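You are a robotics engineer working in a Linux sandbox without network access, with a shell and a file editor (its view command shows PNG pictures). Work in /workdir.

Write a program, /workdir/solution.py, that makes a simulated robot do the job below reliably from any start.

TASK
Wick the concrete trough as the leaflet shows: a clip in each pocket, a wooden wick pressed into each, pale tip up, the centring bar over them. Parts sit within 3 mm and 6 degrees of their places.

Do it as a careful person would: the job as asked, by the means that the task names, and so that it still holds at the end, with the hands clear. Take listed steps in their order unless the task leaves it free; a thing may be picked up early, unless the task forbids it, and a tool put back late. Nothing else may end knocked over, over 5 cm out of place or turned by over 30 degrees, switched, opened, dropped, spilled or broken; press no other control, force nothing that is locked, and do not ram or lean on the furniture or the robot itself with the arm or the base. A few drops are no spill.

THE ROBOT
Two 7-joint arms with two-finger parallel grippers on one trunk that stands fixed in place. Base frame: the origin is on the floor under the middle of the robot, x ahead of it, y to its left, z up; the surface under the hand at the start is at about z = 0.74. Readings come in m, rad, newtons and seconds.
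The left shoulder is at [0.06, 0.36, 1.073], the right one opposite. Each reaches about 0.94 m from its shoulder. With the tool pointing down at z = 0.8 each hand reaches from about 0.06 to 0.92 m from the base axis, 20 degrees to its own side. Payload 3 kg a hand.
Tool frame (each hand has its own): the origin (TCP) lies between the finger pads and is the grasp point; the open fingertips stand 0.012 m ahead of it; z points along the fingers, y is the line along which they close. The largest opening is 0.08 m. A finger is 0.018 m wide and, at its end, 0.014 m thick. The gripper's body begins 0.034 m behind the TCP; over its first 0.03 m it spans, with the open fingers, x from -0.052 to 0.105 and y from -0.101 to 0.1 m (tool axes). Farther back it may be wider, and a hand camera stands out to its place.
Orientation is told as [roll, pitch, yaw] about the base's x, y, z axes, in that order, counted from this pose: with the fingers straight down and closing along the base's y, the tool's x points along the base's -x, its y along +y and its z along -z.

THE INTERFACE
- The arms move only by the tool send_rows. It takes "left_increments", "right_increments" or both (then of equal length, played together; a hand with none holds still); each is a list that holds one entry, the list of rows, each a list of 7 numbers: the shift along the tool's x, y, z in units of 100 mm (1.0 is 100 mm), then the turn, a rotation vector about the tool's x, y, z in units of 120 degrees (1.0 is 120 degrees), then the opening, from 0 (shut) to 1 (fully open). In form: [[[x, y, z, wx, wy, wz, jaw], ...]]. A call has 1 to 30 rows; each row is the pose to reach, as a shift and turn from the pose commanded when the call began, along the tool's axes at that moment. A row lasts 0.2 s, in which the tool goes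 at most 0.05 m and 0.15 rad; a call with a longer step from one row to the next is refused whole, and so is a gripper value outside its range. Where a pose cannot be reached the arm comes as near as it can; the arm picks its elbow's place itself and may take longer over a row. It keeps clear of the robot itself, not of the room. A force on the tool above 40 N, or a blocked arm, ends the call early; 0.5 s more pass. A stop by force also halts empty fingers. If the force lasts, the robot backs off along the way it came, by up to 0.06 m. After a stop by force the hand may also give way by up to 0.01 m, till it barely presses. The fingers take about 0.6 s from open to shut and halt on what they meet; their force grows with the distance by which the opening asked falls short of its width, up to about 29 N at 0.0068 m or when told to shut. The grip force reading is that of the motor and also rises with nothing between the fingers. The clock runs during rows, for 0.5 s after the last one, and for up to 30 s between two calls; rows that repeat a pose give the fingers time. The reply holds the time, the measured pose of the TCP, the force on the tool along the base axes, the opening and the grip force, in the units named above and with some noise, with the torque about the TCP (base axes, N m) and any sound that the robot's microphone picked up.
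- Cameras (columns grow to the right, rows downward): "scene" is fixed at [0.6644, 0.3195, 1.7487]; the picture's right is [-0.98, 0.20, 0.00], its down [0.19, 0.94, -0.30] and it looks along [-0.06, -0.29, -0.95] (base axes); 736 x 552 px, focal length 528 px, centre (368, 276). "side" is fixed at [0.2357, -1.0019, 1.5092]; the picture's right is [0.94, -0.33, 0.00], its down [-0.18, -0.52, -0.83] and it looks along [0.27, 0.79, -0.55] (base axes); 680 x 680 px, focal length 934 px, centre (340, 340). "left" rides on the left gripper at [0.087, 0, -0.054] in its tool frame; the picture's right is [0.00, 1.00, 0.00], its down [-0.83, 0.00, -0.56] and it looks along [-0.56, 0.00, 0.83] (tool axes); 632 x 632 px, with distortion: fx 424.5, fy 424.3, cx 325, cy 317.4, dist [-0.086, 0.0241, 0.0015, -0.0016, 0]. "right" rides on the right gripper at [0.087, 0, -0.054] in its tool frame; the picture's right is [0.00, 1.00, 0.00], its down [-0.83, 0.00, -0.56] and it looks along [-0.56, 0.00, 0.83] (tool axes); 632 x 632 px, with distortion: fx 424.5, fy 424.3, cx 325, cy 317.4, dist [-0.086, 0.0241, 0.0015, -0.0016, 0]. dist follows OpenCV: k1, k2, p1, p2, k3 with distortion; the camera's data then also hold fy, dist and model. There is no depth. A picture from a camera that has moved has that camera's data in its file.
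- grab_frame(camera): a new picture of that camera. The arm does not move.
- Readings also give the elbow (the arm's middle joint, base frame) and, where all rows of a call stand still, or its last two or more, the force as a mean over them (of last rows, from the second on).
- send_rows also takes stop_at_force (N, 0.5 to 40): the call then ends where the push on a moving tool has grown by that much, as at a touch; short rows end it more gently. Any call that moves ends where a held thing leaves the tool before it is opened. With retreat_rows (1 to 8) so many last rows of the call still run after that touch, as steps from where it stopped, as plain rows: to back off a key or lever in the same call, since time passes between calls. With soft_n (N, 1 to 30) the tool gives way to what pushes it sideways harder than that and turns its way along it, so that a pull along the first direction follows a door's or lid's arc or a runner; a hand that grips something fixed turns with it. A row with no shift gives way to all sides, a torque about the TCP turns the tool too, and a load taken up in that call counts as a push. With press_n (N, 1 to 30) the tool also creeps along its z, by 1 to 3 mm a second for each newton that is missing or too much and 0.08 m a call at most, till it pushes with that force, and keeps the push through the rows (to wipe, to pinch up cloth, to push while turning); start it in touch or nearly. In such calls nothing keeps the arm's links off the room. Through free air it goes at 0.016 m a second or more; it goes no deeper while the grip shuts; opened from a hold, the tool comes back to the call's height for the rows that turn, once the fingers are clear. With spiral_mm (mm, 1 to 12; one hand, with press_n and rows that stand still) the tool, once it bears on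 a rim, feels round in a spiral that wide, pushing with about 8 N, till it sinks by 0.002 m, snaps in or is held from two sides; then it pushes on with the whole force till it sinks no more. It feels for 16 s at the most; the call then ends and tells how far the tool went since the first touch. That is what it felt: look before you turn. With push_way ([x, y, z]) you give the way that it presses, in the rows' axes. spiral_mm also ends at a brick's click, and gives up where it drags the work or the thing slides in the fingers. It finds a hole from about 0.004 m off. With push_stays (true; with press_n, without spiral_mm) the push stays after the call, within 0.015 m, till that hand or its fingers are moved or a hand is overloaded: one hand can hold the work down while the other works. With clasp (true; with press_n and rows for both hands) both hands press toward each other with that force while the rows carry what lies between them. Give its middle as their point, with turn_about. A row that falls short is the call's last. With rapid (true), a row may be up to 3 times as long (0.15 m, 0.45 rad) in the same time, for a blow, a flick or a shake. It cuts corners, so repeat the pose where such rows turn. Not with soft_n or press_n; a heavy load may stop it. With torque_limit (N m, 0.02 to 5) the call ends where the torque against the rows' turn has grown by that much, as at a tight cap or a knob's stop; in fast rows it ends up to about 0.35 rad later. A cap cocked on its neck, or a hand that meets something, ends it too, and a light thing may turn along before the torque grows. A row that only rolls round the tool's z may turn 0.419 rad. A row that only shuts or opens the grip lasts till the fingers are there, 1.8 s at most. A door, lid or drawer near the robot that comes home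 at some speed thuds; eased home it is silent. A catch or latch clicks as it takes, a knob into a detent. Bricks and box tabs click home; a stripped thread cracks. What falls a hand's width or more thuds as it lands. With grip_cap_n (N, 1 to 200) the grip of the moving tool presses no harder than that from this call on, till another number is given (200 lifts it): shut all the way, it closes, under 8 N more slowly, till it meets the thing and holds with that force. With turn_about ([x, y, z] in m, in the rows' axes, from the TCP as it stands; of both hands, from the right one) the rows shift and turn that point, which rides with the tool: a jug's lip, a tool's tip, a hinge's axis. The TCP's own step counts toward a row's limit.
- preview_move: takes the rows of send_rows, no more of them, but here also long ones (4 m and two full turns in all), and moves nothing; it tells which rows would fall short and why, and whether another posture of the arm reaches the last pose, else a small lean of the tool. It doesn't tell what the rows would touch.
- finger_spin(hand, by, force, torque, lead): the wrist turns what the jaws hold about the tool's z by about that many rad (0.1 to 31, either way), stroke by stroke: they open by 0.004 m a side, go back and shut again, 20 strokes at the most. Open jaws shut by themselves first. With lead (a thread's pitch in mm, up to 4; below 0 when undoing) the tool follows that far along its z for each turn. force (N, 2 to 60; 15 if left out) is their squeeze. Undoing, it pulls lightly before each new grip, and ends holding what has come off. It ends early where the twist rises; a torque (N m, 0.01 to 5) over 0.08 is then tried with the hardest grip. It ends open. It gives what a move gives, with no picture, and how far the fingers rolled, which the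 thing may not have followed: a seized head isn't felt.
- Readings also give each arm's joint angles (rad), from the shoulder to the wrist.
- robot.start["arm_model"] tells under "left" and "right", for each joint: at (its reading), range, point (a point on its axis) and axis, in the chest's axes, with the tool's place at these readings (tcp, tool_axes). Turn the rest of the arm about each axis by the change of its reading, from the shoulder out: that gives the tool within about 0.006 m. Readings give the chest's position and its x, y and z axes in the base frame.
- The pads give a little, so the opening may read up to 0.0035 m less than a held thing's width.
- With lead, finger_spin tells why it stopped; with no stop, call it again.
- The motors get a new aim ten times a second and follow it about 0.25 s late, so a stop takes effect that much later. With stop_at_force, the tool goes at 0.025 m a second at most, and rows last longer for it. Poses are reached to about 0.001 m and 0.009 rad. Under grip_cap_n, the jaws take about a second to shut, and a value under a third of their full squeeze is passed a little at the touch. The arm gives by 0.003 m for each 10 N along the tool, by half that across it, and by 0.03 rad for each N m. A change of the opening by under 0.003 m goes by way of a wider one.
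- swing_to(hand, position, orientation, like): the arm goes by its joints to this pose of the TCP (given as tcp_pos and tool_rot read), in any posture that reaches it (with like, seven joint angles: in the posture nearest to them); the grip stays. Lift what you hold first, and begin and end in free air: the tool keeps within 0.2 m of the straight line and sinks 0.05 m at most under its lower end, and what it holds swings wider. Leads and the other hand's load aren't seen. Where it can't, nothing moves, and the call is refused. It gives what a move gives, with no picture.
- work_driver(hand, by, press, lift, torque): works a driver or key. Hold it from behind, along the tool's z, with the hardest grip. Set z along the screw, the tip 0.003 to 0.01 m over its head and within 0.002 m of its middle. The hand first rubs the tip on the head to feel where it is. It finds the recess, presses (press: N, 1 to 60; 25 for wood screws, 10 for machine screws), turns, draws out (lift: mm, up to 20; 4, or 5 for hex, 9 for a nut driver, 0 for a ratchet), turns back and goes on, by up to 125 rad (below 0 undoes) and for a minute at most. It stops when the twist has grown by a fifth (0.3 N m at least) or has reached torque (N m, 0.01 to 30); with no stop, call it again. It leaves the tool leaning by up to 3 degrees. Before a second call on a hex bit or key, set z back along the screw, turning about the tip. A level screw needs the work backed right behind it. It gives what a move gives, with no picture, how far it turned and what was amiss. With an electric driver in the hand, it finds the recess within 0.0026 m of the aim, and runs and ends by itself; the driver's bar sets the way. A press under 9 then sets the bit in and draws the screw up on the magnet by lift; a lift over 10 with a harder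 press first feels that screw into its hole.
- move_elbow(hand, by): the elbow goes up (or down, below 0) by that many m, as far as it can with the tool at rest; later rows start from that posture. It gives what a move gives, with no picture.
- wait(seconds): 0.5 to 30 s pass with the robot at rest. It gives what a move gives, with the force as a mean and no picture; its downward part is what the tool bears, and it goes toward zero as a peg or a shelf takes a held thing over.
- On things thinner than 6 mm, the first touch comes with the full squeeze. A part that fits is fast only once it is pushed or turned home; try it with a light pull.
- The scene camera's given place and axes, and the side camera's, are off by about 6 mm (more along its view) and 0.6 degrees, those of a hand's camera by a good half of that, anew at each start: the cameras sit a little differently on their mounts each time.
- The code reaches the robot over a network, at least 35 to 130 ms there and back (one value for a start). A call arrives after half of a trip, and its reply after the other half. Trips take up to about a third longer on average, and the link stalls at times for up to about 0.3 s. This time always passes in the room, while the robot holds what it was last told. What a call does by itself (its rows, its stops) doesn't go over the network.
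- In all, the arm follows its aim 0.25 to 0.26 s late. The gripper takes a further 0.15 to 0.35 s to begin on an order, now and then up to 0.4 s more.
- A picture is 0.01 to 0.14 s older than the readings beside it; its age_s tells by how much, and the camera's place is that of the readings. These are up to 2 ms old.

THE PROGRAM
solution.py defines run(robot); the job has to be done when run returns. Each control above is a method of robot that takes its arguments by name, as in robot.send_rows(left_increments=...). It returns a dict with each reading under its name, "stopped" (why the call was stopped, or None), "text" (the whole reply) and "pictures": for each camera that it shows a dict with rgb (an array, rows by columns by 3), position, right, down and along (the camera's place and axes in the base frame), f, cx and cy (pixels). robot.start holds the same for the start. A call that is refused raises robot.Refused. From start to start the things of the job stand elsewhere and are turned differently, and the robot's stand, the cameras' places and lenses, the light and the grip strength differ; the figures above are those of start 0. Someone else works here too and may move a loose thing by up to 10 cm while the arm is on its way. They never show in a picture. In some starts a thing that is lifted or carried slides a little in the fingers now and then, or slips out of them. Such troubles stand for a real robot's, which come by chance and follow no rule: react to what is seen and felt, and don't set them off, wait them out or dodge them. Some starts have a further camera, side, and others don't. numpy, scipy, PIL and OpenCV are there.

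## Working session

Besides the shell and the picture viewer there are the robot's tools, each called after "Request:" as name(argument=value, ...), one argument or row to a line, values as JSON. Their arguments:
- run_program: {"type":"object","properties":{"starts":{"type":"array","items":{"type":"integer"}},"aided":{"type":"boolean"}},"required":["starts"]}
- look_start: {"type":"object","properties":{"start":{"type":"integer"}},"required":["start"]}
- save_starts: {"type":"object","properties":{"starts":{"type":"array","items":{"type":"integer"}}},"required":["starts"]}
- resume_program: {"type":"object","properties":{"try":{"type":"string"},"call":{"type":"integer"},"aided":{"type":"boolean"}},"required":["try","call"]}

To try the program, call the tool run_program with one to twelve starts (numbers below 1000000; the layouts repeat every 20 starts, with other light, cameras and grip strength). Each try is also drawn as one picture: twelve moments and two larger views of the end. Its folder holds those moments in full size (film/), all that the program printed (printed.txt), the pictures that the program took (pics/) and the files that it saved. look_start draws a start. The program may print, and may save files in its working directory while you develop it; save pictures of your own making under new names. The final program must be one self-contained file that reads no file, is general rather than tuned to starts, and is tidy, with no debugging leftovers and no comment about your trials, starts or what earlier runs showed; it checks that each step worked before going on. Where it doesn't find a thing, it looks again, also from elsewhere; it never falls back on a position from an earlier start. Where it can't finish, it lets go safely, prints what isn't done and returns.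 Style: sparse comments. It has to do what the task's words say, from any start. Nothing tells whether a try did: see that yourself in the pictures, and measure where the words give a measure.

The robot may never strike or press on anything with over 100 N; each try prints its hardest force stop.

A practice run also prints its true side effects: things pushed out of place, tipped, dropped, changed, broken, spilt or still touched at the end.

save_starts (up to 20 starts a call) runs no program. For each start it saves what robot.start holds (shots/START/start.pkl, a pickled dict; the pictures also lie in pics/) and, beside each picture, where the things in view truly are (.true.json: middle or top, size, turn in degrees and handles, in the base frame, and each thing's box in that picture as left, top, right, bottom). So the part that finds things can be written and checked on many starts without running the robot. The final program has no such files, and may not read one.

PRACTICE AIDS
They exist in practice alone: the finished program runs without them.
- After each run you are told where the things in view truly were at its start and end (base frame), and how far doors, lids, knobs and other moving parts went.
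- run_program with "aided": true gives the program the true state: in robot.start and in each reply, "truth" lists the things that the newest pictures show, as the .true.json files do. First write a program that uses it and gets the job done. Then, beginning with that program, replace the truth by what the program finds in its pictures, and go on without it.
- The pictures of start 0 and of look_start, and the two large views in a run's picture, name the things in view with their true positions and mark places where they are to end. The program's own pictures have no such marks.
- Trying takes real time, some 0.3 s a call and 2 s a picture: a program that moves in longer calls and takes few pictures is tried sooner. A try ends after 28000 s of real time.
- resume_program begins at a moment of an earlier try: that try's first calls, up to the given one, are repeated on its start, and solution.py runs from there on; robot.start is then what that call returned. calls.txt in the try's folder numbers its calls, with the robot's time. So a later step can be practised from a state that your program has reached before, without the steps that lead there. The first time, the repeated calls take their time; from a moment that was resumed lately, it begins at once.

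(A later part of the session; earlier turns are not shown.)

```bash
cd /workdir && cat src/f_*.py src/g_*.py
```

```text
# ---------------------------------------------------------------- the bench

TRAVEL_HEIGHT, CLIP_TRAVEL_HEIGHT = TABLE + 0.092, TABLE + 0.064
TABLE_TOP = box(2000, 2000, (-100, 0)).at(on_table(0, 0))


class Bench:
    """What is known to stand where. Fitted parts are kept in the trough's frame, by shape and pocket."""

    def __init__(self):
        self.places = {}
        self.moved = set()
        self.stores = Boxes()
        self.loose = []
        self.stock = set(PLACES)
        self.fitted = {}

    def parts(self, apart_from=None, place=None):
        found = list(self.places.items())
        found += [(shape, self.places[TROUGH] @ at) for (shape, _), at in self.fitted.items()]
        if BLOCK in self.places:
            found += [(WICK, block_seat(self.places[BLOCK], k)) for k in self.stock]
        return [(shape, at) for shape, at in found if shape is not apart_from or distance(at, place) > 0.014]

    def solid(self, apart_from=None, place=None):
        """The table and all that is on it, apart from the given shape at the given place."""
        loose = [box(14, 14, (0, CLIP_TOP)).at(pose(point)) for shape, point in self.loose if shape is CLIP
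                 and (place is None or norm((point - apply(place, apart_from.middle))[:2]) > 0.018)]
        parts = [shape.solid.at(at) for shape, at in self.parts(apart_from, place)]
        return union([TABLE_TOP, self.stores, *loose, *parts])

    def cover(self, apart_from=None, place=None):
        """What may hide a thing in a picture."""
        return union(shape.solid.at(at).grown(-0.3 * MM) for shape, at in self.parts(apart_from, place))

    def missing(self, shape):
        return [k for k in ([0] if shape is BAR else PLACES) if (shape, k) not in self.fitted]

    def misfits(self, within, degrees):
        """The wicks, or the bar, that sit farther than that from their seats."""
        def off(shape, k, at):
            points = shape.middle * np.array([[1], [2]])
            return (norm(apply(at, points) - apply(seat(shape, k), points)).max() > within
                    or norm(rotvec(at)) > degrees * DEG)

        return [(shape, k) for (shape, k), at in self.fitted.items() if shape is not CLIP and off(shape, k, at)]

    def target(self, shape, k):
        """Where to aim a part: at its seat, or for the bar along the line of the wicks' tips."""
        place = self.places[TROUGH] @ seat(shape, k)
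        if shape is not BAR:
            return place
        x, y, _ = np.transpose([apply(self.fitted[WICK, n], WICK_TOP * MM * UP) for n in PLACES])
        slope = (y[2] - y[0]) / (x[2] - x[0])
        return place @ pose((0, (y - slope * x)[:2].mean(), 0), (0, 0, slope))

    def seat_under(self, shape, place):
        """The number of the open seat that a part has fallen into, if any."""
        room = {CLIP: (2, 2, 2.8), WICK: (6, 3, 12), BAR: (4, 3, 11)}[shape]
        for k in self.missing(shape):
            off = nearest_way(inv(self.places[TROUGH] @ seat(shape, k)) @ place, np.eye(4))
            if (np.abs(off[:3, 3]) / MM < room).all() and norm(rotvec(off)) < (14 if shape is WICK else 6) * DEG:
                return k
        return None

    def notice(self, view):
        """Note the large things that have gone from their places, and the small ones lying about."""
        spread = np.array(list(product(np.linspace(-1, 1, 13), SIDES, [0])))
        for shape, place in self.places.items():
            points = spread * np.maximum(shape.patch.halves[0] - 0.014, 0.006)
            seen = view.colour_at(apply(place @ shape.patch.frames[0], points))
            if (seen == MAT).sum() > max(4, 0.15 * (seen != UNSEEN).sum()):
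                self.moved.add(shape)
        clear = view.camera[2, 3] > TABLE + 0.14 and not self.moved and not len(view.load.halves)
        found = list(islands(view, (self.cover() + self.stores).grown(0.005))) if clear else []
        around = lattice(0.008, 0.008, [0.005])
        self.loose = found + [(shape, point) for shape, point in self.loose
                              if (view.colour_at(point + around) != MAT).mean() > 0.2
                              and all(norm(point - new) > 0.02 for _, new in found)]

    def forget_loose(self, point):
        self.loose = [(shape, spot) for shape, spot in self.loose if norm((spot - point)[:2]) > 0.02]

    def find(self, shape, views, centre, span):
        """A part that lies anyhow about a point, on the table or on other things, or None."""
        cover = self.cover()
        known = union(other.solid.at(at) for other, at in self.parts() if other.colour == shape.colour
                      and other not in (TROUGH, LEAFLET) or shape is BAR and other is LEAFLET).grown(0.004)
        if shape is not CLIP:
            return find_fallen(shape, views, centre, span, cover, known + self.stores)
        levels = np.array([0, FLOOR, BAR_TOP, BLOCK_TOP, RIM]) * MM
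        ground = (lattice(span, 0.004, levels) + (*centre[:2], TABLE)).reshape(-1, 3)
        ground = ground[(cover + TABLE_TOP).contain(ground - 0.003 * UP) & ~known.grown(0.008).contain(ground)
                        & ~(cover + self.stores).grown(0.004).contain(ground + 0.009 * UP)]
        return find_clip(views, busy_points(views, ground, cover), cover) if len(ground) else None

    def free_spots(self, near):
        """Bare places of the table that both arms reach."""
        things, column = self.solid().taller_than(TABLE + MM), box(1, 1, (0, 300))
        points = (lattice(0.24, 0.04, [TABLE]) + (0.6, 0, 0))[:8].reshape(-1, 3)
        merit = np.array([min(column.at(pose(point)).gap(things), 0.09) for point in points])
        merit -= 0.1 * norm(points - near)
        for _ in range(3):
            best = points[merit.argmax()]
            yield best
            merit[norm(points - best) < 0.11] = -np.inf

    def raised(self, arm, tool, extra=0.0):
        height = CLIP_TRAVEL_HEIGHT if arm.load is CLIP else TRAVEL_HEIGHT
        return shifted(tool, UP * max(0, height + extra - arm.solid(tool).lowest()))

    def routes(self, arm, goal):
        """Ways up, turned, across and down that keep clear of everything known."""
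        things = self.solid()
        tall = self.stores + union(shape.solid.at(at) for shape, at in self.parts() if shape is LEAFLET)

        def room(tool):
            hand = arm.solid(tool) + arm.wrist(tool)
            return min(hand.gap(tall), 2 * hand.gap(things)) if np.isfinite(arm.strain(tool)) else -np.inf

        def drawn_in(tool, by):
            return shifted(tool, by * unit((arm.shoulder - tool[:3, 3]) * (1, 1, 0)))

        start, end = self.raised(arm, arm.aim), self.raised(arm, goal)
        needed = min(0.02, max(room(start) - 0.002, 0.002), max(room(end) - 0.002, 0.002))
        for extra, pull, share in product((0, 0.07, 0.2), (0, 0.06, 0.15), (0, 0.5, 1)):
            a, b = (drawn_in(self.raised(arm, tool, extra), pull) for tool in (start, end))
            height = max(a[2, 3], b[2, 3]) if arm.load else 0
            turning = np.maximum(a[:3, 3] + share * (b[:3, 3] - a[:3, 3]), (-np.inf, -np.inf, height))
            middle = [pose(turning, a[:3, :3]), pose(turning, b[:3, :3])] if arm.load or share else []
            way = [start, a, *middle, b, end]
            if all(room(p) > needed for u, v in zip(way, way[1:]) if not np.allclose(u, v)
                   for p in arm.between(u, v, 0.03, 0.2)):
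                yield way + [goal]

    def move(self, arm, goals):
        """Take a hand to the first of the goals that there is a way to."""
        for goal in islice(goals, 6):
            for way in islice(self.routes(arm, goal), 5):
                if arm.can_reach(way):
                    arm.follow(way)
                    return arm.unwind()
        raise Cramp(arm)

    def vantages(self, arm, point, away, yaws=None, nod=0.0):
        """Poses near one of those yaws, the easiest first, that show a point from about that far away."""
        outward = unit(np.cross(point - arm.shoulder, UP))
        asides = (-0.48, 0.48) if arm.load is BAR else [0]
        turns = product(np.arange(-np.pi, np.pi, 0.3), [0]) if yaws is None else product(yaws, (0, -0.4, 0.4, -1, 1))
        options = []
        for (yaw, swerve), slant, extra, aside in product(turns, (0, 0.2, 0.4, 0.6), (0, 0.04, 0.1, 0.2), asides):
            turn = tool_pose((0, 0, 0), yaw + swerve, slant * outward) @ pose(turn=(0, nod, 0))
            sight = unit(np.array([-np.sin(24 * DEG), aside, np.cos(24 * DEG)]))
            tool = shifted(turn, point - apply(turn, CAMERA[:3, 3] + (away + extra) * sight))
            effort = arm.strain(tool) + 0.3 * abs(arm.yaw(tool) - arm.yaw(arm.tool)) + distance(tool, arm.tool)
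            options.append((effort + 3 * slant + 20 * extra + 6 * abs(swerve), tool))
        things = self.solid()
        for _, tool in sorted(options, key=lambda option: option[0]):
            tool = self.raised(arm, tool)
            if np.isfinite(arm.strain(tool)) and arm.solid(tool).gap(things) > 0.012:
                yield tool


# ---------------------------------------------------------------- grasps

Grasp = namedtuple('Grasp', 'cost hold width opening squeeze skims works rough rights', defaults=[False] * 3)
Plan = namedtuple('Plan', 'arm grasp place goal')
MOST_LEAN = 53 * DEG
SKIM = 15
OFFER_HEIGHT = 0.15
GRIP_PLAY = 1.5 * MM
EASY_REACH = 0.82


def grasps_across(axis, point, width, angles, backs=(0,), cost=0, squeeze=FULL_SQUEEZE, works=False):
    """Grasps closing along one axis of a part, coming from those angles about it, set back by so many mm."""
    for side, angle, back, narrow in product(SIDES, angles, backs, (0, 1)):
        closing = side * np.eye(3)[axis]
        approach = apply(pose(turn=closing * angle * DEG), (1, 0, 0) if axis == 2 else -UP)
        hold = pose((point - back * approach) * MM, np.column_stack([np.cross(closing, approach), closing, approach]))
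        yield Grasp(cost + narrow + back / 4, hold, width * MM, (width + 12.5 - 6 * narrow) * MM, squeeze,
                    back == SKIM, works)


SLANTS, ALL_ROUND, DEPTHS = range(-40, 41, 5), range(-180, 180, 10), (0, 4, 8)
WORKING_GRASPS = {
    CLIP: [*grasps_across(1, (0, 0, 21.5), 6.1, SLANTS, works=True)],
    WICK: [*grasps_across(1, (0, 0, 52), 1.2, SLANTS, works=True)][::2],
    BAR: [*grasps_across(1, (0, 0, 15.5), 27.7, SLANTS, works=True)],
}
RESCUE_GRASPS = {
    CLIP: [*grasps_across(2, (0, 0, 11), 22, ALL_ROUND, DEPTHS, cost=2)]
    + [grasp for x in (-6, 0, 6) for grasp in grasps_across(1, (x, 0, 21.5), 6.1, range(-100, 101, 10), DEPTHS)]
    + [grasp for y in (-5, 5) for grasp in grasps_across(0, (0, y, 3), 25.4, ALL_ROUND, DEPTHS)]
    + [grasp for y in (-7, 7) for grasp in grasps_across(2, (0, y, 2.5), 4.7, ALL_ROUND, [8.5], cost=1)
       if grasp.hold[1, 2] * y < -6.5],
    WICK: [grasp for axis, width in ((0, 18.5), (1, 1.2), (2, 65.5)) for z in ([33] if axis == 2 else (11, 33, 55))
           for angles, backs in [(ALL_ROUND, DEPTHS)] + [((-90, 90), [SKIM])] * (axis != 1)
           for grasp in grasps_across(axis, (0, 0, z), width, angles, backs, cost=axis, squeeze=LIGHT_SQUEEZE)],
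    BAR: [grasp for axis, width in ((1, 27.7), (2, 8)) for x in (-88, -42, 42, 88)
          for grasp in grasps_across(axis, (x, 0, 13), width, ALL_ROUND, (2, 7, 12), cost=abs(x) / 60)],
}
# With these the other hand takes over: a wick by its tip or its foot, the bar from its top or a side.
TAKING_GRASPS = {
    WICK: [*grasps_across(1, (0, 0, 52), 1.2, [0], works=True)][::2]
    + [grasp for grasp in grasps_across(1, (0, 0, 10), 1.2, (-90, 90), cost=6) if grasp.hold[2, 0] < 0][::2],
    BAR: [grasp for axis, width, angles in ((1, 27.7, [0]), (2, 8, (-90, 90))) for x in (-42, 42)
          for grasp in grasps_across(axis, (x, 0, 13), width, angles) if grasp.hold[0, 0] * x > 0][::2],
}


def takings(shape, held):
    """The other hand's grasps that come crosswise to the holding hand and keep clear of it."""
    holder = hand_solid(held.hold, held.opening)
    return [grasp for grasp in TAKING_GRASPS[shape] if -0.3 < grasp.hold[:3, 2] @ held.hold[:3, 2] < 0.7
            and hand_solid(grasp.hold, grasp.opening).gap(holder) > (0.008 if held.rights else 0.012)]


# From these a part can be set on its foot or passed to the other hand.
RIGHTING_GRASPS = {
    CLIP: [grasp for grasp in RESCUE_GRASPS[CLIP] if grasp.hold[2, 2] < -0.45],
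    WICK: [grasp for grasp in RESCUE_GRASPS[WICK] if takings(WICK, grasp)],
    BAR: [grasp for grasp in RESCUE_GRASPS[BAR] if abs(grasp.hold[0, 2]) < 0.7],
}


def rough_grasps(shape, place):
    """Grasps from above at any yaw, which let a hemmed-in part turn between the jaws as they close."""
    points = apply(place, shape.edges[:, :3])
    top, flat = points[:, 2].max(), np.ptp(points[:, 2]) < 5 * MM
    spots = apply(place, shape.middle * np.array([[0.35], [1], [1.65]] if shape is WICK else [[1]]))
    asides, tips, backs = ([0], [0], [SKIM]) if flat else ((-6, 0, 6), (-14, 0, 14), (-1, 4.5))
    for spot, yaw, nod, tip, aside, back in product(spots, range(0, 360, 15), (-20, 0, 20), tips, asides, backs):
        tool = tool_pose((*spot[:2], top + back * MM), yaw * DEG) @ pose((aside * MM, 0, 0), (tip * DEG, nod * DEG, 0))
        x, y, z = apply(inv(tool), points).T / MM
        between = y[(np.abs(x) < 10) & (flat | (z < 13))]
        if flat or ((np.abs(x) < 6) & (z < 7.5)).sum() > 8:
            cost = 3 + (abs(nod) + abs(tip) + 2 * abs(aside) + 3 * back + np.ptp(between)) / 15
            hold = inv(place) @ tool @ pose((0, (between.min() + between.max()) / 2 * MM, 0))
            if np.ptp(between) < 45:
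                yield Grasp(cost, hold, 1.2 * MM, (np.ptp(between) + 6) * MM, LIGHT_SQUEEZE, flat, rough=True)


def tool_lean(tool):
    return np.pi - lean(tool)


def pick_pose(place, grasp):
    """The tool's pose for a grasp, its jaws kept level as far as the part will follow them."""
    return with_level_axis(place @ grasp.hold, 1, 0 if grasp.rough else 15 * DEG)


def clearance(arm, tool, opening, things):
    if not np.isfinite(arm.strain(shifted(tool, 0.09 * UP))):
        return -np.inf
    return min(fingers(opening).at(tool).gap(things), (HAND_BODY.at(tool) + arm.wrist(tool)).gap(things) - 0.003)


class Planner:
    """Chooses the arm, the grasp and the place to go to. Poses that led to a setback count against a plan."""

    def __init__(self, bench, arms):
        self.bench, self.arms = bench, arms
        self.failed = []

    def other(self, arm):
        return self.arms[1 - self.arms.index(arm)]

    def make_way(self, arm):
        other = self.other(arm)
        if other.busy and self.bench.places:
            self.bench.move(other, [other.rest])

    def reaches(self, arm, tools):
        self.make_way(arm)
        return arm.can_reach([p for tool in tools for p in (self.bench.raised(arm, tool), tool)])

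    def effort(self, arm, tool):
        if tool_lean(tool) > MOST_LEAN:
            return np.inf
        failures = sum(other is arm and distance(tool, old) < 0.012 and np.abs(tool - old).max() < 0.25
                       for other, old in self.failed)
        return arm.strain(tool) + 2 * tool_lean(tool) + 2 * failures + 0.2 * (not arm.busy)

    def picks(self, arms, place, grasps):
        """Each way to grip a part that is within reach, the easiest first."""
        tools = [(grasp, pick_pose(place, grasp)) for grasp in grasps if tool_lean(place @ grasp.hold) < 70 * DEG]
        ways = [(grasp.cost + self.effort(arm, tool), arm, grasp) for arm, (grasp, tool) in product(arms, tools)]
        return sorted((way for way in ways if np.isfinite(way[0])), key=lambda way: way[0])

    def transfer(self, shape, places, grasps, goals):
        """The easiest way from one of the places to one of goals(arm, grasp), given as (cost, place), or None."""
        picks = ([(0, arm, grasp, places[0]) for arm, grasp in product(self.arms, grasps) if arm.load]
                 or [(*way, place) for place in places for way in self.picks(self.arms, place, grasps)])
        solids = {id(place): self.bench.solid(shape, place) for place in places}
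        best, least, limit, refusals = None, np.inf, np.inf, Counter()
        for cost, arm, grasp, place in sorted(picks, key=lambda pick: pick[0]):
            if cost >= min(least, limit):
                break
            things = solids[id(place)]
            pick = pick_pose(place, grasp)
            cost += 0 if arm.load else tightness(clearance(arm, pick, grasp.opening, things))
            ends = [(cost + extra + self.effort(arm, goal @ grasp.hold), goal)
                    for extra, goal in (goals(arm, grasp) if cost < least else []) if cost + extra < least]
            for total, goal in sorted(ends, key=lambda end: end[0]):
                if total >= least or refusals[arm] > 20:
                    break
                put, opening = goal @ grasp.hold, grasp.opening if grasp.rough else grasp.width + RELEASE
                room = clearance(arm, put, opening, things) + (GRIP_PLAY if arm.load else 0)
                total += 0.3 * abs(arm.yaw(put) - arm.yaw(pick)) + tightness(room)
                if total >= least:
                    continue
                if self.reaches(arm, [put] if arm.load else [pick, put]):
                    best, least, limit = Plan(arm, grasp, place, goal), total - 0.3, min(limit, cost + 2.5)
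                else:
                    refusals[arm] += 1
        return best

    def seats(self, shape, numbers=None):
        return [way for k in numbers or self.bench.missing(shape) for way in either_way(self.bench.target(shape, k))]

    def to_seat(self, shape, places, grasps, numbers=None):
        """Seats far from the arm next to the part go first, while the hand can still lean over the nearer ones."""
        seats = self.seats(shape, numbers)
        shoulder = min((arm.shoulder for arm in self.arms), key=lambda point: norm(places[0][:3, 3] - point))
        reach = np.maximum([norm(way[:3, 3] - shoulder) for way in seats], EASY_REACH)
        goals = list(zip(80 * (reach.max() - reach), seats))
        return self.transfer(shape, places, [grasp for grasp in grasps if grasp.works], lambda *_: goals)

    def taking(self, arm, shape, place, grasp):
        """The cost of taking over a part that is held out there, and of bringing a wick on to its clip."""
        cost = grasp.cost + self.effort(arm, place @ grasp.hold)
        if shape is WICK:
            last = arm if grasp.works else self.other(arm)
            cost += min(self.effort(last, way @ TAKING_GRASPS[WICK][0].hold) for way in self.seats(WICK))
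        return cost

    def to_other_hand(self, shape, place, grasps):
        """Hold a part out so that the other hand can grip it aslant from its own side."""
        spots = [spot + OFFER_HEIGHT * UP for spot in self.bench.free_spots(place[:3, 3])]
        known = {}

        def offers(arm, grasp):
            for spot, roll in product(spots, range(0, 360, 45)):
                offer = tool_pose(spot, roll * DEG, (-arm.sign * 45 * DEG, 0, 0)) @ inv(grasp.hold)
                yield self.taking(arm, shape, offer, grasp), offer

        def goals(giver, held):
            for grasp in takings(shape, held):
                if (giver, id(grasp)) not in known:
                    known[giver, id(grasp)] = list(offers(self.other(giver), grasp))
                yield from known[giver, id(grasp)]

        return self.transfer(shape, [place], grasps, goals)

    def to_foot(self, shape, place, grasps):
        """To a bare place, so nearly upright that the part settles on its foot."""
        spots = list(self.bench.free_spots(place[:3, 3]))

        def goals(_, grasp):
            for nod in [(0, angle, 0) for angle in range(-50, 51, 10)] + [(-25, 0, 0), (25, 0, 0)]:
                attitude = TOOL_DOWN @ pose(turn=np.multiply(nod, DEG)) @ inv(grasp.hold)
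                if lean(attitude) < 40 * DEG:
                    yield from ((6 * lean(attitude), goal) for goal in self.layings(shape, place, attitude, spots))

        return self.transfer(shape, [place], grasps, goals)

    def to_open(self, shape, place, grasps):
        """As it lies to a bare place, turned so that it is easy to right from there."""
        things = self.bench.solid(shape, place).grown(np.array([12, 12, 4]) * MM)

        def next_cost(goal):
            least = dict.fromkeys(self.arms, 12)
            for cost, arm, grasp in self.picks(self.arms, goal, RIGHTING_GRASPS[shape]):
                if cost < least[arm]:
                    cost += tightness(clearance(arm, pick_pose(goal, grasp), grasp.opening, things))
                    least[arm] = min(least[arm], cost)
            return min(least.values()) + max(least.values()) / 4

        attitude = TOOL_DOWN @ inv(grasps[0].hold) if place[2, 3] > TRAVEL_HEIGHT else place
        spots = self.bench.free_spots(place[:3, 3])
        goals = [(next_cost(goal), goal) for goal in self.layings(shape, place, attitude, spots)]
        return self.transfer(shape, [place], grasps, lambda *_: goals)

    def layings(self, shape, place, attitude, spots):
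        if shape is BAR:
            attitude = with_level_axis(attitude, 0)
        lying = resting(shape, attitude, 3 * MM * UP)
        goals = [pose(spot, yaw * DEG * UP) @ lying for spot, yaw in product(spots, range(0, 360, 45))]
        things = self.bench.solid(shape, place) if shape is BAR else Boxes()
        return [goal for goal in goals if shape.solid.at(shifted(goal, 0.01 * UP)).gap(things) > 0.01]

    def aside(self, shape, place, held=None):
        """A way to get a part to where it can be gripped for its seat, or at least into the open."""
        righting = [grasp._replace(rights=True) for grasp in RIGHTING_GRASPS[shape]]
        righting = [held] * held.rights if held else righting
        return (shape is not WICK and self.to_foot(shape, place, righting)
                or shape is not CLIP and self.to_other_hand(shape, place, righting)
                or self.to_open(shape, place, [held] if held else [*RESCUE_GRASPS[shape], *rough_grasps(shape, place)]))

    def drag(self, shape, place):
        """An arm, a pose and a shift to slide a hemmed-in part into the open under the shut fingertips, or None."""
        things, points = self.bench.solid(shape, place), apply(place, shape.edges[:, :3])
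        top = points[points[:, 2] > points[:, 2].max() - 0.003].mean(0) + 0.0165 * UP
        walls = things.taller_than(points[:, 2].min() + 0.008)
        shifts = lattice(0.048, 0.012, [0]).reshape(-1, 3)
        rooms = np.array([[shape.solid.at(shifted(place, share * shift)).gap(walls) for share in (0.3, 0.6, 1)]
                          for shift in shifts])
        merit = rooms[:, 2] + rooms.min(1) - 0.1 * norm(top + shifts - self.bench.places[TROUGH][:3, 3])
        for shift in shifts[np.argsort(-merit * (norm(shifts) > 0))[:12:2]]:
            options = [(arm, tool_pose(top + ahead * unit(shift), yaw)) for arm, yaw, ahead
                       in product(self.arms, np.arange(0, 360, 15) * DEG, (0, 0.005, 0.01))]
            costs = [self.effort(arm, tool) + 200 * norm(tool[:3, 3] - top)
                     + tightness(min(clearance(arm, shifted(tool, share * shift), 0, things) for share in (0, 0.5, 1)))
                     for arm, tool in options]
            if np.isfinite(min(costs)):
                return *options[np.argmin(costs)], shift
        return None


def tightness(room):
    return max(0, 6 - room / MM) / 2 if room > 1.2 * MM else np.inf
```

```bash
cd /workdir && sed -n 1,270p src/h_job.py
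```

```text
# ---------------------------------------------------------------- the job

# Per part, in mm: how far it sinks from where it first meets its seat, how far short of home it counts as
# having entered, and the offsets to try.
Fitting = namedtuple('Fitting', 'depth entered offsets')
FITTING = {
    CLIP: Fitting(FLOOR - POCKET_FLOOR, 9, [(0, 0), (0, 0), (1.5, 0), (-1.5, 0)]),
    WICK: Fitting(CLIP_TOP - CLIP_BASE, 13, [(0, 0), (0, 1.5), (0, -1.5), (0, 3), (0, -3)]),
    BAR: Fitting(SEAT_HEIGHT[WICK] + WICK_TOP - RIM, 25,
                 [(0, 0), (0, 0), (0, 0.8), (0, -0.8), (1.5, 0), (-1.5, 0), (0, 1.6), (0, -1.6)]),
}
# x, y and yaw of the left hand for looking over the table; the right hand mirrors them.
OUTLOOKS = [(0.4, 0.2, 0), (0.66, 0.3, -0.6), (0.66, 0.36, 0.5), (0.7, 0.56, 0)]
FURTHER_OUTLOOKS = [(0.55, 0.05, -1.2), (0.6, 0.1, 0.3), (0.45, 0.4, 0.6)]
TOUCH, PRESS = 3, 10
MOST_STEPS, MOST_SETBACKS = 90, 25


class Job:
    def __init__(self, robot):
        self.robot = robot
        self.arms = [Arm(robot, 'right'), Arm(robot, 'left')]
        self.bench = Bench()
        self.planner = Planner(self.bench, self.arms)
        self.outlooks = OUTLOOKS
        self.surveyed, self.checked = False, True
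        self.astray, self.trail = False, []
        self.attempt, self.cramped = None, []
        self.reseated = []

    # moving and looking

    def go(self, arm, goals, opening=OPEN):
        """Move one hand while the other is out of the way; an empty one takes that opening once it is clear."""
        self.planner.make_way(arm)
        if not arm.load and opening != arm.opening:
            if distance(arm.aim, self.bench.raised(arm, arm.aim)) > 0.005:
                arm.follow([self.bench.raised(arm, arm.aim)])
            arm.set_jaws(opening)
        self.bench.move(arm, goals)

    def look(self, arm):
        view = arm.look()
        self.bench.notice(view)
        for shape in self.bench.moved:
            raise Setback(f'the {shape.name} is not where it was')
        return view

    def look_at(self, arm, point, away, yaws=None):
        self.go(arm, self.bench.vantages(arm, point, away, yaws))
        return self.look(arm)

    def look_around(self, point, away, again=False):
        """Three views of a point, aslant to the trough; again, from other sides."""
        arm = self.nearest_arm(point)
        if again:
            yaws = [[arm.easy_yaw(point) + turn] for turn in (-1.8, 0, 1.8)]
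        else:
            along = heading(self.bench.places[TROUGH][:3, 0])
            yaws = [[along + turn, along + turn + np.pi] for turn in (0.6, 1.57, 2.5)]
        return [self.look_at(arm, point, away, choice) for choice in yaws]

    def nearest_arm(self, point):
        return min(self.arms, key=lambda arm: norm(point - arm.shoulder) - 0.15 * arm.busy)

    def middle_of(self, shape):
        return apply(self.bench.places[shape], shape.middle)

    def measure(self, shape, views):
        bench = self.bench
        guess = levelled(bench.places[shape])
        cover = bench.cover(shape, guess)
        place = fit(shape, guess, views, cover=cover)
        if support(shape, place, views, cover, 1.5) < 0.7:
            place = match(shape, turned(guess, 3, 1), views, 0.012, 0.002, cover=cover)
        if support(shape, place, views, cover, 1.5) < 0.45:
            bench.moved.add(shape)
            raise Setback(f'the {shape.name} is not where it was')
        bench.places[shape] = place
        return place

    def measure_sides(self, view):
        """Under the bar only the long walls of the trough show."""
        bench = self.bench
        place = fit(TROUGH_SIDES, bench.places[TROUGH], [view], slack(0.01, 5, 0.3, 0.1, 0.05, 2), (8, 5, 3, 2, 2))
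        if support(TROUGH_SIDES, place, [view], within=1.5) < 0.5:
            bench.moved.add(TROUGH)
            raise Setback('the trough is not where it was')
        bench.places[TROUGH] = place

    def measure_load(self, arm, view):
        """Find the part in the fingers, where it may have slid or turned."""
        def slid(xs, zs, turns):
            return [view.tool @ pose((x * MM, 0, z * MM), (0, turn * DEG, 0)) @ arm.in_hand
                    for x, z, turn in product(xs, zs, turns)]

        shape, reaches = arm.load, (4, 3, 2, 2)
        if shape is CLIP:
            shape, guesses, freedom = HELD_CLIP, slid(range(-4, 5), (-2, 0, 2, 4), [0]), slack(2, 0.5, 1, 1, 1, 1)
        elif shape is BAR:
            guesses, freedom = slid((-4, 0, 4), [0], (-4, 0, 4)), slack(3, 1, 3, 0.3, 3, 2)
            reaches = (12, 8, 5, 3, 2, 2)
        elif arm.grasp.width > 0.01:
            guesses, freedom = slid([0], [0], range(-16, 17, 2)), slack(0.5, 1, 1, 3, 2, 1)
        else:
            guesses, freedom = slid([0], [0], [0]), slack(0.5, 0.5, 0.3, 0.5, 0.3, 0.3)
        view.load, cover = Boxes(), self.bench.cover()
        place = best_fit(shape, guesses, [view], freedom, cover, reaches)
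        if support(shape, place, [view], cover, least=0.4) > 0.45:
            arm.in_hand = inv(view.tool) @ place

    # finding the large things

    def survey(self):
        """Look over the whole table; from the second time on, from more sides."""
        bench, views = self.bench, []
        for arm in self.arms:
            outlooks = [tool_pose((x, arm.sign * y, 1.15), arm.sign * yaw) for x, y, yaw in self.outlooks]
            for tool in outlooks + [arm.rest]:
                self.go(arm, [tool, arm.rest])
                views.append(arm.look())
        self.outlooks = OUTLOOKS + FURTHER_OUTLOOKS
        for shapes in ([LEAFLET, TROUGH], [LEAFLET, TROUGH, BLOCK]):
            for shape in shapes:
                place = find_large(shape, views)
                if place is None:
                    raise Setback(f'the {shape.name} was not found')
                bench.places[shape] = nearest_way(levelled(place), bench.places.get(shape, place))
            for arm in self.arms:
                if not arm.calibrated:
                    self.calibrate(arm)
        bench.places.pop(BAR, None)
        bar = find_large(BAR, views) if bench.missing(BAR) and all(arm.load is not BAR for arm in self.arms) else None
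        if bar is not None:
            bench.places[BAR] = levelled(bar)
        bench.stores = find_stores(views, bench.cover().grown(0.008)).grown(0.008)
        bench.moved.clear()
        for view in views:
            bench.notice(view)
        self.surveyed = True

    def calibrate(self, arm):
        trough, middle = self.bench.places[TROUGH], self.middle_of(TROUGH)
        views, places, freedom = [], [], slack(20, 20, 6, 0.5, 0.5, 5)
        for away, yaw, nod in ((0.26, -1.2, 0), (0.2, -0.5, -0.25), (0.33, 0, 0), (0.24, 0.2, 0.25), (0.22, 1, 0)):
            self.go(arm, self.bench.vantages(arm, middle, away, [heading(middle - arm.shoulder) + arm.sign * yaw], nod))
            views.append(arm.look())
            place = match(TROUGH, turned(trough, 3, 1.5), views[-1:], 0.024, 0.002, freedom, heights=(-0.007, 0, 0.007))
            slid = [place @ pose((x * MM, 0, 0)) for x in range(-9, 10, 3)]
            places.append(best_fit(TROUGH, slid, views[-1:], freedom))
            if support(TROUGH, places[-1], views[-1:]) < 0.7:
                raise Setback('the trough is not where it was')
        self.bench.places[TROUGH] = trough = calibrate_mount(arm, TROUGH, views, places)
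        arm.calibrated = all(support(TROUGH, trough, [view], within=1.5) > 0.65 for view in views)
        if not arm.calibrated:
            arm.mount = np.eye(4)
            raise Setback('the views of the trough disagree')

    def seek(self, shape):
        """Find a large thing again that has been moved."""
        bench, point = self.bench, self.middle_of(shape)
        arm = next((arm for arm in self.arms if arm.load), None) or self.nearest_arm(point)
        for away in (0.32, 0.45):
            self.go(arm, bench.vantages(arm, point, away))
            view = arm.look()
            place = find_large(shape, [view])
            if place is not None:
                bench.places[shape] = nearest_way(levelled(place), bench.places[shape])
                bench.moved.discard(shape)
                bench.notice(view)
                return
        self.surveyed = False

    # fetching parts

    def fetch(self, shape):
        bench = self.bench
        loose = [point for kind, point in bench.loose if kind is shape]
        if self.astray:
            self.search(shape, self.trail + loose)
        elif shape is CLIP and loose:
            self.fetch_clip(loose)
        elif shape is WICK and bench.stock:
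            self.fetch_from_block()
        elif shape is BAR and BAR in bench.places:
            point = self.middle_of(BAR)
            self.collect(BAR, self.measure(BAR, [self.look_at(self.nearest_arm(point), point, 0.24)]))
        else:
            self.search(shape, loose + self.trail + [self.middle_of(s) for s in bench.places if s is not LEAFLET])

    def fetch_clip(self, points):
        """The clip next to the leaflet goes first: it is the hardest to get at and needs the choice of pockets."""
        bench = self.bench
        points = sorted(points, key=lambda p: norm(p - self.middle_of(TROUGH)))[:len(bench.missing(CLIP))]
        point = max(points, key=lambda p: p @ bench.places[LEAFLET][:3, 1])
        self.astray, self.trail = True, [point]
        place = find_clip(self.look_around(point, 0.19), [point], bench.cover())
        if place is None:
            bench.forget_loose(point)
            raise Setback('the clip is not where it was')
        self.collect(CLIP, place)

    def fetch_from_block(self):
        bench = self.bench
        point, along = apply(bench.places[BLOCK], (0, 0, 0.04)), heading(bench.places[BLOCK][:3, 0])
        views = [self.look_at(self.nearest_arm(point), point, 0.2, [along + side * np.pi / 2 for side in SIDES])]
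        block = self.measure(BLOCK, views)
        bench.stock = {k for k in bench.stock
                       if find_standing(WICK, block_seat(block, k), views, BLOCK.solid.at(block)) is not None}
        if not bench.stock:
            raise Setback('no wick shows in the block')
        plan = self.planner.to_seat(WICK, [block_seat(block, k) for k in bench.stock], WORKING_GRASPS[WICK])
        plan = plan or self.planner.aside(WICK, block_seat(block, min(bench.stock)))
        if not plan:
            raise Setback('no hand reaches the wicks')
        k = min(bench.stock, key=lambda k: distance(block_seat(block, k), plan.place))
        self.take(WICK, plan, lambda view, _: block_seat(self.measure(BLOCK, [view]), k))
        bench.stock.discard(k)
        self.lift(plan.arm)

    def search(self, shape, points):
        """Look for a part about those points, at first from near, then from higher up and from other sides."""
        bench, near = self.bench, 0.3 if shape is BAR else 0.22
        points = [point for i, point in enumerate(points) if all(norm((point - p)[:2]) > 0.06 for p in points[:i])]
        for again, point in product((False, True), points):
            point = np.r_[point[:2], TABLE + 0.02]
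            views = self.look_around(point, 0.3 if again else near, again)
            place = bench.find(shape, views, point, 0.2 if again or shape is not CLIP else 0.105)
            if place is not None and (again or norm((apply(place, shape.middle) - point)[:2]) > 0.05):
                point = apply(place, shape.middle)
                views = self.look_around(point, near, again)
                place = bench.find(shape, views, point, 0.2 if shape is BAR else 0.06)
            if place is None:
                continue
            self.astray, self.trail = True, [apply(place, shape.middle)] + self.trail
            k = bench.seat_under(shape, place)
            if k is not None:
                bench.fitted[shape, k] = nearest_way(inv(self.measure(TROUGH, views)) @ place, np.eye(4))
                self.astray, self.checked = False, False
            elif shape is BAR and lean(place) < 3 * DEG and place[2, 3] < TABLE + 0.003:
                bench.places[BAR], self.astray = levelled(place), False
            else:
                self.collect(shape, place)
            return
        self.astray, self.surveyed = False, False
        raise Setback(f'the {shape.name} was not found')

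    def collect(self, shape, place):
        """Pick up a part for its seat, or else to put it where it can be gripped for that."""
        cover = self.bench.cover(shape, place)

        def locate(view, guess):
            found = match(shape, [guess], [view], 0.004, 0.001, slack(1, 1, 1, 0.3, 0.3, 1), cover)
            if support(shape, found, [view], cover) > 0.4:
                return found
            if (view.colour_at(apply(guess, (shape.edges[:, :3] + shape.middle) / 2)) == MAT).mean() > 0.3:
                raise Setback(f'the {shape.name} is not where it was')
            return guess

        plan = self.checked and self.planner.to_seat(shape, [place], WORKING_GRASPS[shape])
        plan = plan or self.planner.aside(shape, place)
        if not plan:
            return self.drag(shape, place)
        self.take(shape, plan, locate)
        self.bench.places.pop(shape, None)
        self.bench.forget_loose(apply(place, shape.middle))
        self.lift(plan.arm)

    def drag(self, shape, place):
        found = self.planner.drag(shape, place)
```

```bash
cd /workdir && sed -n 270,530p src/h_job.py
```

```text
        found = self.planner.drag(shape, place)
        if not found:
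            raise Setback(f'the fingers cannot get at the {shape.name}')
        arm, tool, shift = found
        self.attempt = arm, tool
        self.go(arm, [self.bench.raised(arm, tool)], 0)
        arm.feel(shifted(tool, 0.005 * UP), TOUCH)
        if arm.feel(shifted(tool, -0.02 * UP), TOUCH, 1.2 * MM):
            arm.wipe(shift)
        self.lift(arm)

    def take(self, shape, plan, locate):
        """Grip a part; locate(view, guess) gives its place in a new picture."""
        arm, grasp, place, _ = plan
        tool = pick_pose(place, grasp)
        self.attempt = arm, tool
        up = unit(UP - tool[2, 1] * tool[:3, 1])
        self.go(arm, [self.bench.raised(arm, shifted(tool, 0.05 * up))], grasp.opening)
        for height, step in ((0.035 if shape is WICK else 0.022, 0.005), (0, 0.003)):
            place = locate(self.look(arm), place)
            tool = pick_pose(place, grasp)
            arm.ease_to(shifted(tool, height * up), step=step)
        if grasp.skims:
            arm.feel(shifted(tool, -8 * MM * up), TOUCH, 0.5 * MM)
        self.grip(arm, shape, grasp, tool)

    def grip(self, arm, shape, grasp, tool):
        in_hand = shifted(inv(grasp.hold), (inv(arm.tool) @ tool)[:3, 3] * (1, 0, 1))
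        arm.set_jaws(0, grasp.squeeze)
        if arm.width < grasp.width / 2 or abs(arm.width - grasp.width) > 3 * MM and not grasp.rough:
            arm.set_jaws(grasp.opening)
            raise Setback(f'the {shape.name} was not gripped')
        arm.load, arm.grasp, arm.in_hand = shape, grasp, nearest_way(in_hand, TOOL_DOWN)
        self.astray, self.trail, self.attempt = False, [apply(arm.held, shape.middle)], None

    def lift(self, arm):
        arm.ease_to(shifted(arm.aim, 0.025 * UP), PRESS)

    # putting parts down

    def deliver(self, arm):
        shape, held = arm.load, arm.grasp._replace(hold=inv(arm.in_hand))
        plan = self.planner.to_seat(shape, [arm.held], [held])
        if plan:
            return self.insert(arm, plan.goal)
        plan = not (held.works and arm.busy) and self.planner.aside(shape, arm.held, held)
        if not plan and arm.busy:
            raise Cramp(arm)
        if plan and plan.goal[2, 3] > TRAVEL_HEIGHT:
            self.hand_over(arm, plan.goal)
        else:
            self.put_down(arm, plan)

    def put_down(self, arm, plan=None):
        """Lower the load until it touches the table: as planned, or else on any bare place."""
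        bench = self.bench
        if plan:
            tool = plan.goal @ plan.grasp.hold
            self.planner.failed.append((arm, tool))
            self.go(arm, [bench.raised(arm, tool)])
            self.look(arm)
        else:
            tools = [tool_pose(spot, arm.easy_yaw(spot)) for spot in bench.free_spots(arm.tool[:3, 3])]
            self.go(arm, [bench.raised(arm, tool) for tool in tools + [arm.aim]])
        tool = shifted(arm.aim, (TABLE - arm.solid(arm.aim).lowest()) * UP)
        arm.ease_to(shifted(tool, 0.015 * UP))
        arm.feel(shifted(tool, -0.002 * UP), TOUCH, 1.2 * MM)
        self.astray, self.trail = True, [apply(arm.held, arm.load.middle)]
        arm.let_go()
        self.lift(arm)

    def hand_over(self, giver, goal):
        """Pass a part to the other hand, which grips it from nearer its top."""
        shape, arm, tool = giver.load, self.planner.other(giver), goal @ inv(giver.in_hand)
        grasp = min(takings(shape, giver.grasp._replace(hold=inv(giver.in_hand))),
                    key=lambda grasp: self.planner.taking(arm, shape, goal, grasp))
        self.attempt = giver, tool
        self.go(giver, [tool])
        clear, views = goal @ grasp.hold @ pose(-0.14 * UP), []
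        self.bench.move(arm, [clear])
        giver.grasp = giver.grasp._replace(rights=False)
        try:
            arm.opening = OPEN
            for roll in (-0.8, 0.8, 0):
                arm.follow([clear @ pose((0.08 if shape is WICK else 0.04) * UP, roll * UP)])
                views.append(arm.look())
            giver.play([giver.aim])
            cover = hand_solid(giver.tool, giver.width)
            pivots = [giver.tool @ pose(turn=(0, turn * DEG, 0)) @ giver.in_hand @ pose(turn=roll * DEG * UP)
                      for turn, roll in product(range(-21, 22, 3), (-12, 0, 12))]
            place = match(shape, pivots, views, 0.008, 0.002, ANYHOW, cover, 10, np.arange(-4, 5) * 0.002)
            if support(shape, place, views, cover) < 0.45:
                raise Setback(f'the {shape.name} does not show in the fingers')
            arm.set_jaws(grasp.opening)
            for back, step in ((0.035, 0.005), (0, 0.003)):
                arm.ease_to(place @ grasp.hold @ pose(-back * UP), step=step)
            self.grip(arm, shape, grasp._replace(rights=not grasp.works), place @ grasp.hold)
            giver.let_go()
            giver.ease_to(giver.aim @ pose(-0.035 * UP), PRESS)
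        finally:
            arm.follow([arm.aim @ pose(-0.06 * UP), clear])
        arm.unwind()

    def insert(self, arm, goal):
        bench, shape, fitting = self.bench, arm.load, FITTING[arm.load]
        k = min(bench.missing(shape), key=lambda k: distance(bench.target(shape, k), goal))
        above = (fitting.depth + 8) * MM * UP

        def home(offset=(0, 0)):
            return nearest_way(bench.target(shape, k), goal) @ pose(np.array([*offset, 0]) * MM) @ inv(arm.in_hand)

        def sight():
            view = self.look(arm)
            if shape is BAR:
                self.measure_sides(view)
            else:
                self.measure(TROUGH, [view])
            self.measure_load(arm, view)

        self.attempt = arm, home()
        if shape is BAR:
            self.measure(TROUGH, [self.look_at(arm, self.middle_of(TROUGH), 0.2, [arm.yaw(home())])])
        self.go(arm, [bench.raised(arm, home())])
        sight()
        arm.ease_to(shifted(home(), above))
        for offset in fitting.offsets:
            sight()
            tool = home(offset)
            arm.ease_to(shifted(tool, above))
            arm.feel(shifted(tool, -4 * MM * UP), TOUCH, 1.2 * MM)
            if (arm.tool - tool)[2, 3] < fitting.entered * MM and self.press_home(arm, tool, k):
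                return
            arm.ease_to(shifted(tool, above), PRESS)
        arm.grasp, self.checked = arm.grasp._replace(works=False), not bench.fitted
        raise Setback(f'the {shape.name} does not go in')

    def press_home(self, arm, tool, k):
        """Press an entered part down and leave it there. A wick stays in any case, since its clip now grips it."""
        shape = arm.load
        if shape is WICK:
            arm.feel(shifted(tool, -6 * MM * UP), PRESS, 0.8 * MM)
        elif (arm.tool - tool)[2, 3] > 2 * MM:
            arm.feel_round()
            if (arm.tool - tool)[2, 3] > 2 * MM:
                return False
        self.bench.fitted[shape, k] = seat(shape, k)
        self.checked, self.attempt = False, None
        arm.let_go()
        self.lift(arm)
        return True

    def reseat(self, shape, k):
        """Grip a part that sits askew, straighten it and press it home. A wick beside its clip is lifted out."""
        bench, at = self.bench, self.bench.fitted[shape, k]
        self.reseated.append((shape, k))
        plan = self.planner.to_seat(shape, [bench.places[TROUGH] @ at], WORKING_GRASPS[shape], [k])
        if plan:
            arm = plan.arm
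            self.take(shape, plan, lambda view, _: self.measure(TROUGH, [view]) @ at if shape is WICK else plan.place)
            del bench.fitted[shape, k]
            if shape is WICK and abs(apply(at, 0.01 * UP)[1]) > 2.5 * MM:
                return self.lift(arm)
            tool = nearest_way(bench.places[TROUGH] @ seat(shape, k), arm.held) @ inv(arm.in_hand)
            arm.feel(shifted(tool, max((arm.tool - tool)[2, 3], MM) * UP), PRESS, 0.5 * MM)
            self.press_home(arm, tool, k)

    def inspect(self):
        """Measure what stands in the trough; a part that shows from no side counts as lost."""
        bench, unseen = self.bench, list(self.bench.fitted)
        for again in (False, True):
            views = self.look_around(apply(bench.places[TROUGH], (0, 0, 0.04)), 0.2, again)
            trough = self.measure(TROUGH, views)
            for shape, k in list(unseen):
                place = trough @ bench.fitted[shape, k]
                found = place if shape is CLIP and (WICK, k) in bench.fitted else \
                    find_standing(shape, place, views, bench.cover(shape, place))
                if found is not None:
                    unseen.remove((shape, k))
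                    bench.fitted[shape, k] = seat(shape, k) if shape is CLIP else inv(trough) @ found
            if not unseen:
                break
        self.checked = True
        for part in unseen:
            del bench.fitted[part]
            self.astray, self.trail, self.checked = True, [self.middle_of(TROUGH)], part[0] is not WICK

    # the course of the job

    def step(self):
        """Do what is due next; tell whether there was anything."""
        bench = self.bench
        loaded = [arm for arm in self.arms if arm.load]
        wanted = [shape for shape in (CLIP, WICK, BAR) if bench.missing(shape)]
        askew = [part for part in bench.misfits(2.2 * MM, 3.5) if self.reseated.count(part) < 3]
        if self.cramped:
            arm = self.cramped.pop()
            self.go(arm, [arm.rest])
        elif not self.surveyed:
            self.survey()
        elif bench.moved:
            self.seek(next(iter(bench.moved)))
        elif loaded:
            self.deliver(loaded[0])
        elif self.astray and wanted == [BAR]:
            self.fetch(BAR)
        elif not self.checked:
            self.inspect()
        elif askew:
            self.reseat(*askew[-1])
        elif wanted and bench.missing(BAR):
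            self.fetch(wanted[0])
        else:
            return False
        return True

    def work(self):
        setbacks = 0
        for _ in range(MOST_STEPS):
            self.attempt = None
            try:
                if setbacks >= MOST_SETBACKS or not self.step():
                    return
            except (Setback, self.robot.Refused, ValueError) as setback:
                print(f'Setback: {setback}.')
                setbacks += 1
                if isinstance(setback, Cramp):
                    self.cramped.append(setback.arm)
                if isinstance(setback, Slip):
                    hand = max(self.arms, key=lambda arm: distance(arm.tool, arm.rest)).tool[:3, 3]
                    self.astray, self.trail = True, [*np.linspace(hand, self.trail[0], 4), self.middle_of(TROUGH)]
                    self.checked = self.checked and bool(self.bench.missing(WICK))
                elif self.attempt:
                    self.planner.failed.append(self.attempt)

    def withdraw(self):
        """Set down what is still held and take both hands clear."""
        for arm in sorted(self.arms, key=lambda arm: -distance(arm.tool, arm.rest)):
            for _ in range(3):
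                with suppress(Setback, self.robot.Refused):
                    if arm.load:
                        self.put_down(arm)
                    self.go(arm, [arm.rest])
                    break

    def report(self):
        bench = self.bench
        undone = [f'{len(bench.missing(shape))} x {shape.name} not in place' for shape in (CLIP, WICK, BAR)
                  if bench.missing(shape)] + [f'a {shape.name} sits askew' for shape, _ in bench.misfits(3 * MM, 6)]
        if not self.checked:
            undone.append('the last part is not checked')
        print('Not done: ' + ', '.join(undone) + '.' if undone else 'The trough is wicked.')


def run(robot):
    job = Job(robot)
    job.work()
    job.withdraw()
    job.report()
```

```bash
cd /workdir && cat src/*.py > solution.py && python -c "import solution; print('ok')" && awk 'length>120' solution.py | wc -l && tail -c 200 solution.py | cat -A | tail -8 && grep -n "open(\|pickle\|truth\|imwrite\|DROPS" solution.py; grep -c "" solution.py; grep -n "print(" solution.py; free -m; df -h /workdir | tail -1
```

```text
ok
0
        print('Not done: ' + ', '.join(undone) + '.' if undone else 'The trough is wicked.')$
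$
$
def run(robot):$
    job = Job(robot)$
    job.work()$
    job.withdraw()$
    job.report()$
1275:    def to_open(self, shape, place, grasps):
1306:                or self.to_open(shape, place, [held] if held else [*RESCUE_GRASPS[shape], *rough_grasps(shape, place)]))
1858
1824:                print(f'Setback: {setback}.')
1851:        print('Not done: ' + ', '.join(undone) + '.' if undone else 'The trough is wicked.')
               total        used        free      shared  buff/cache   available
Mem:            3984         385        2863          13         988        3599
Swap:              0           0           0
/dev/vda        252G   20G   62G  24% /
```

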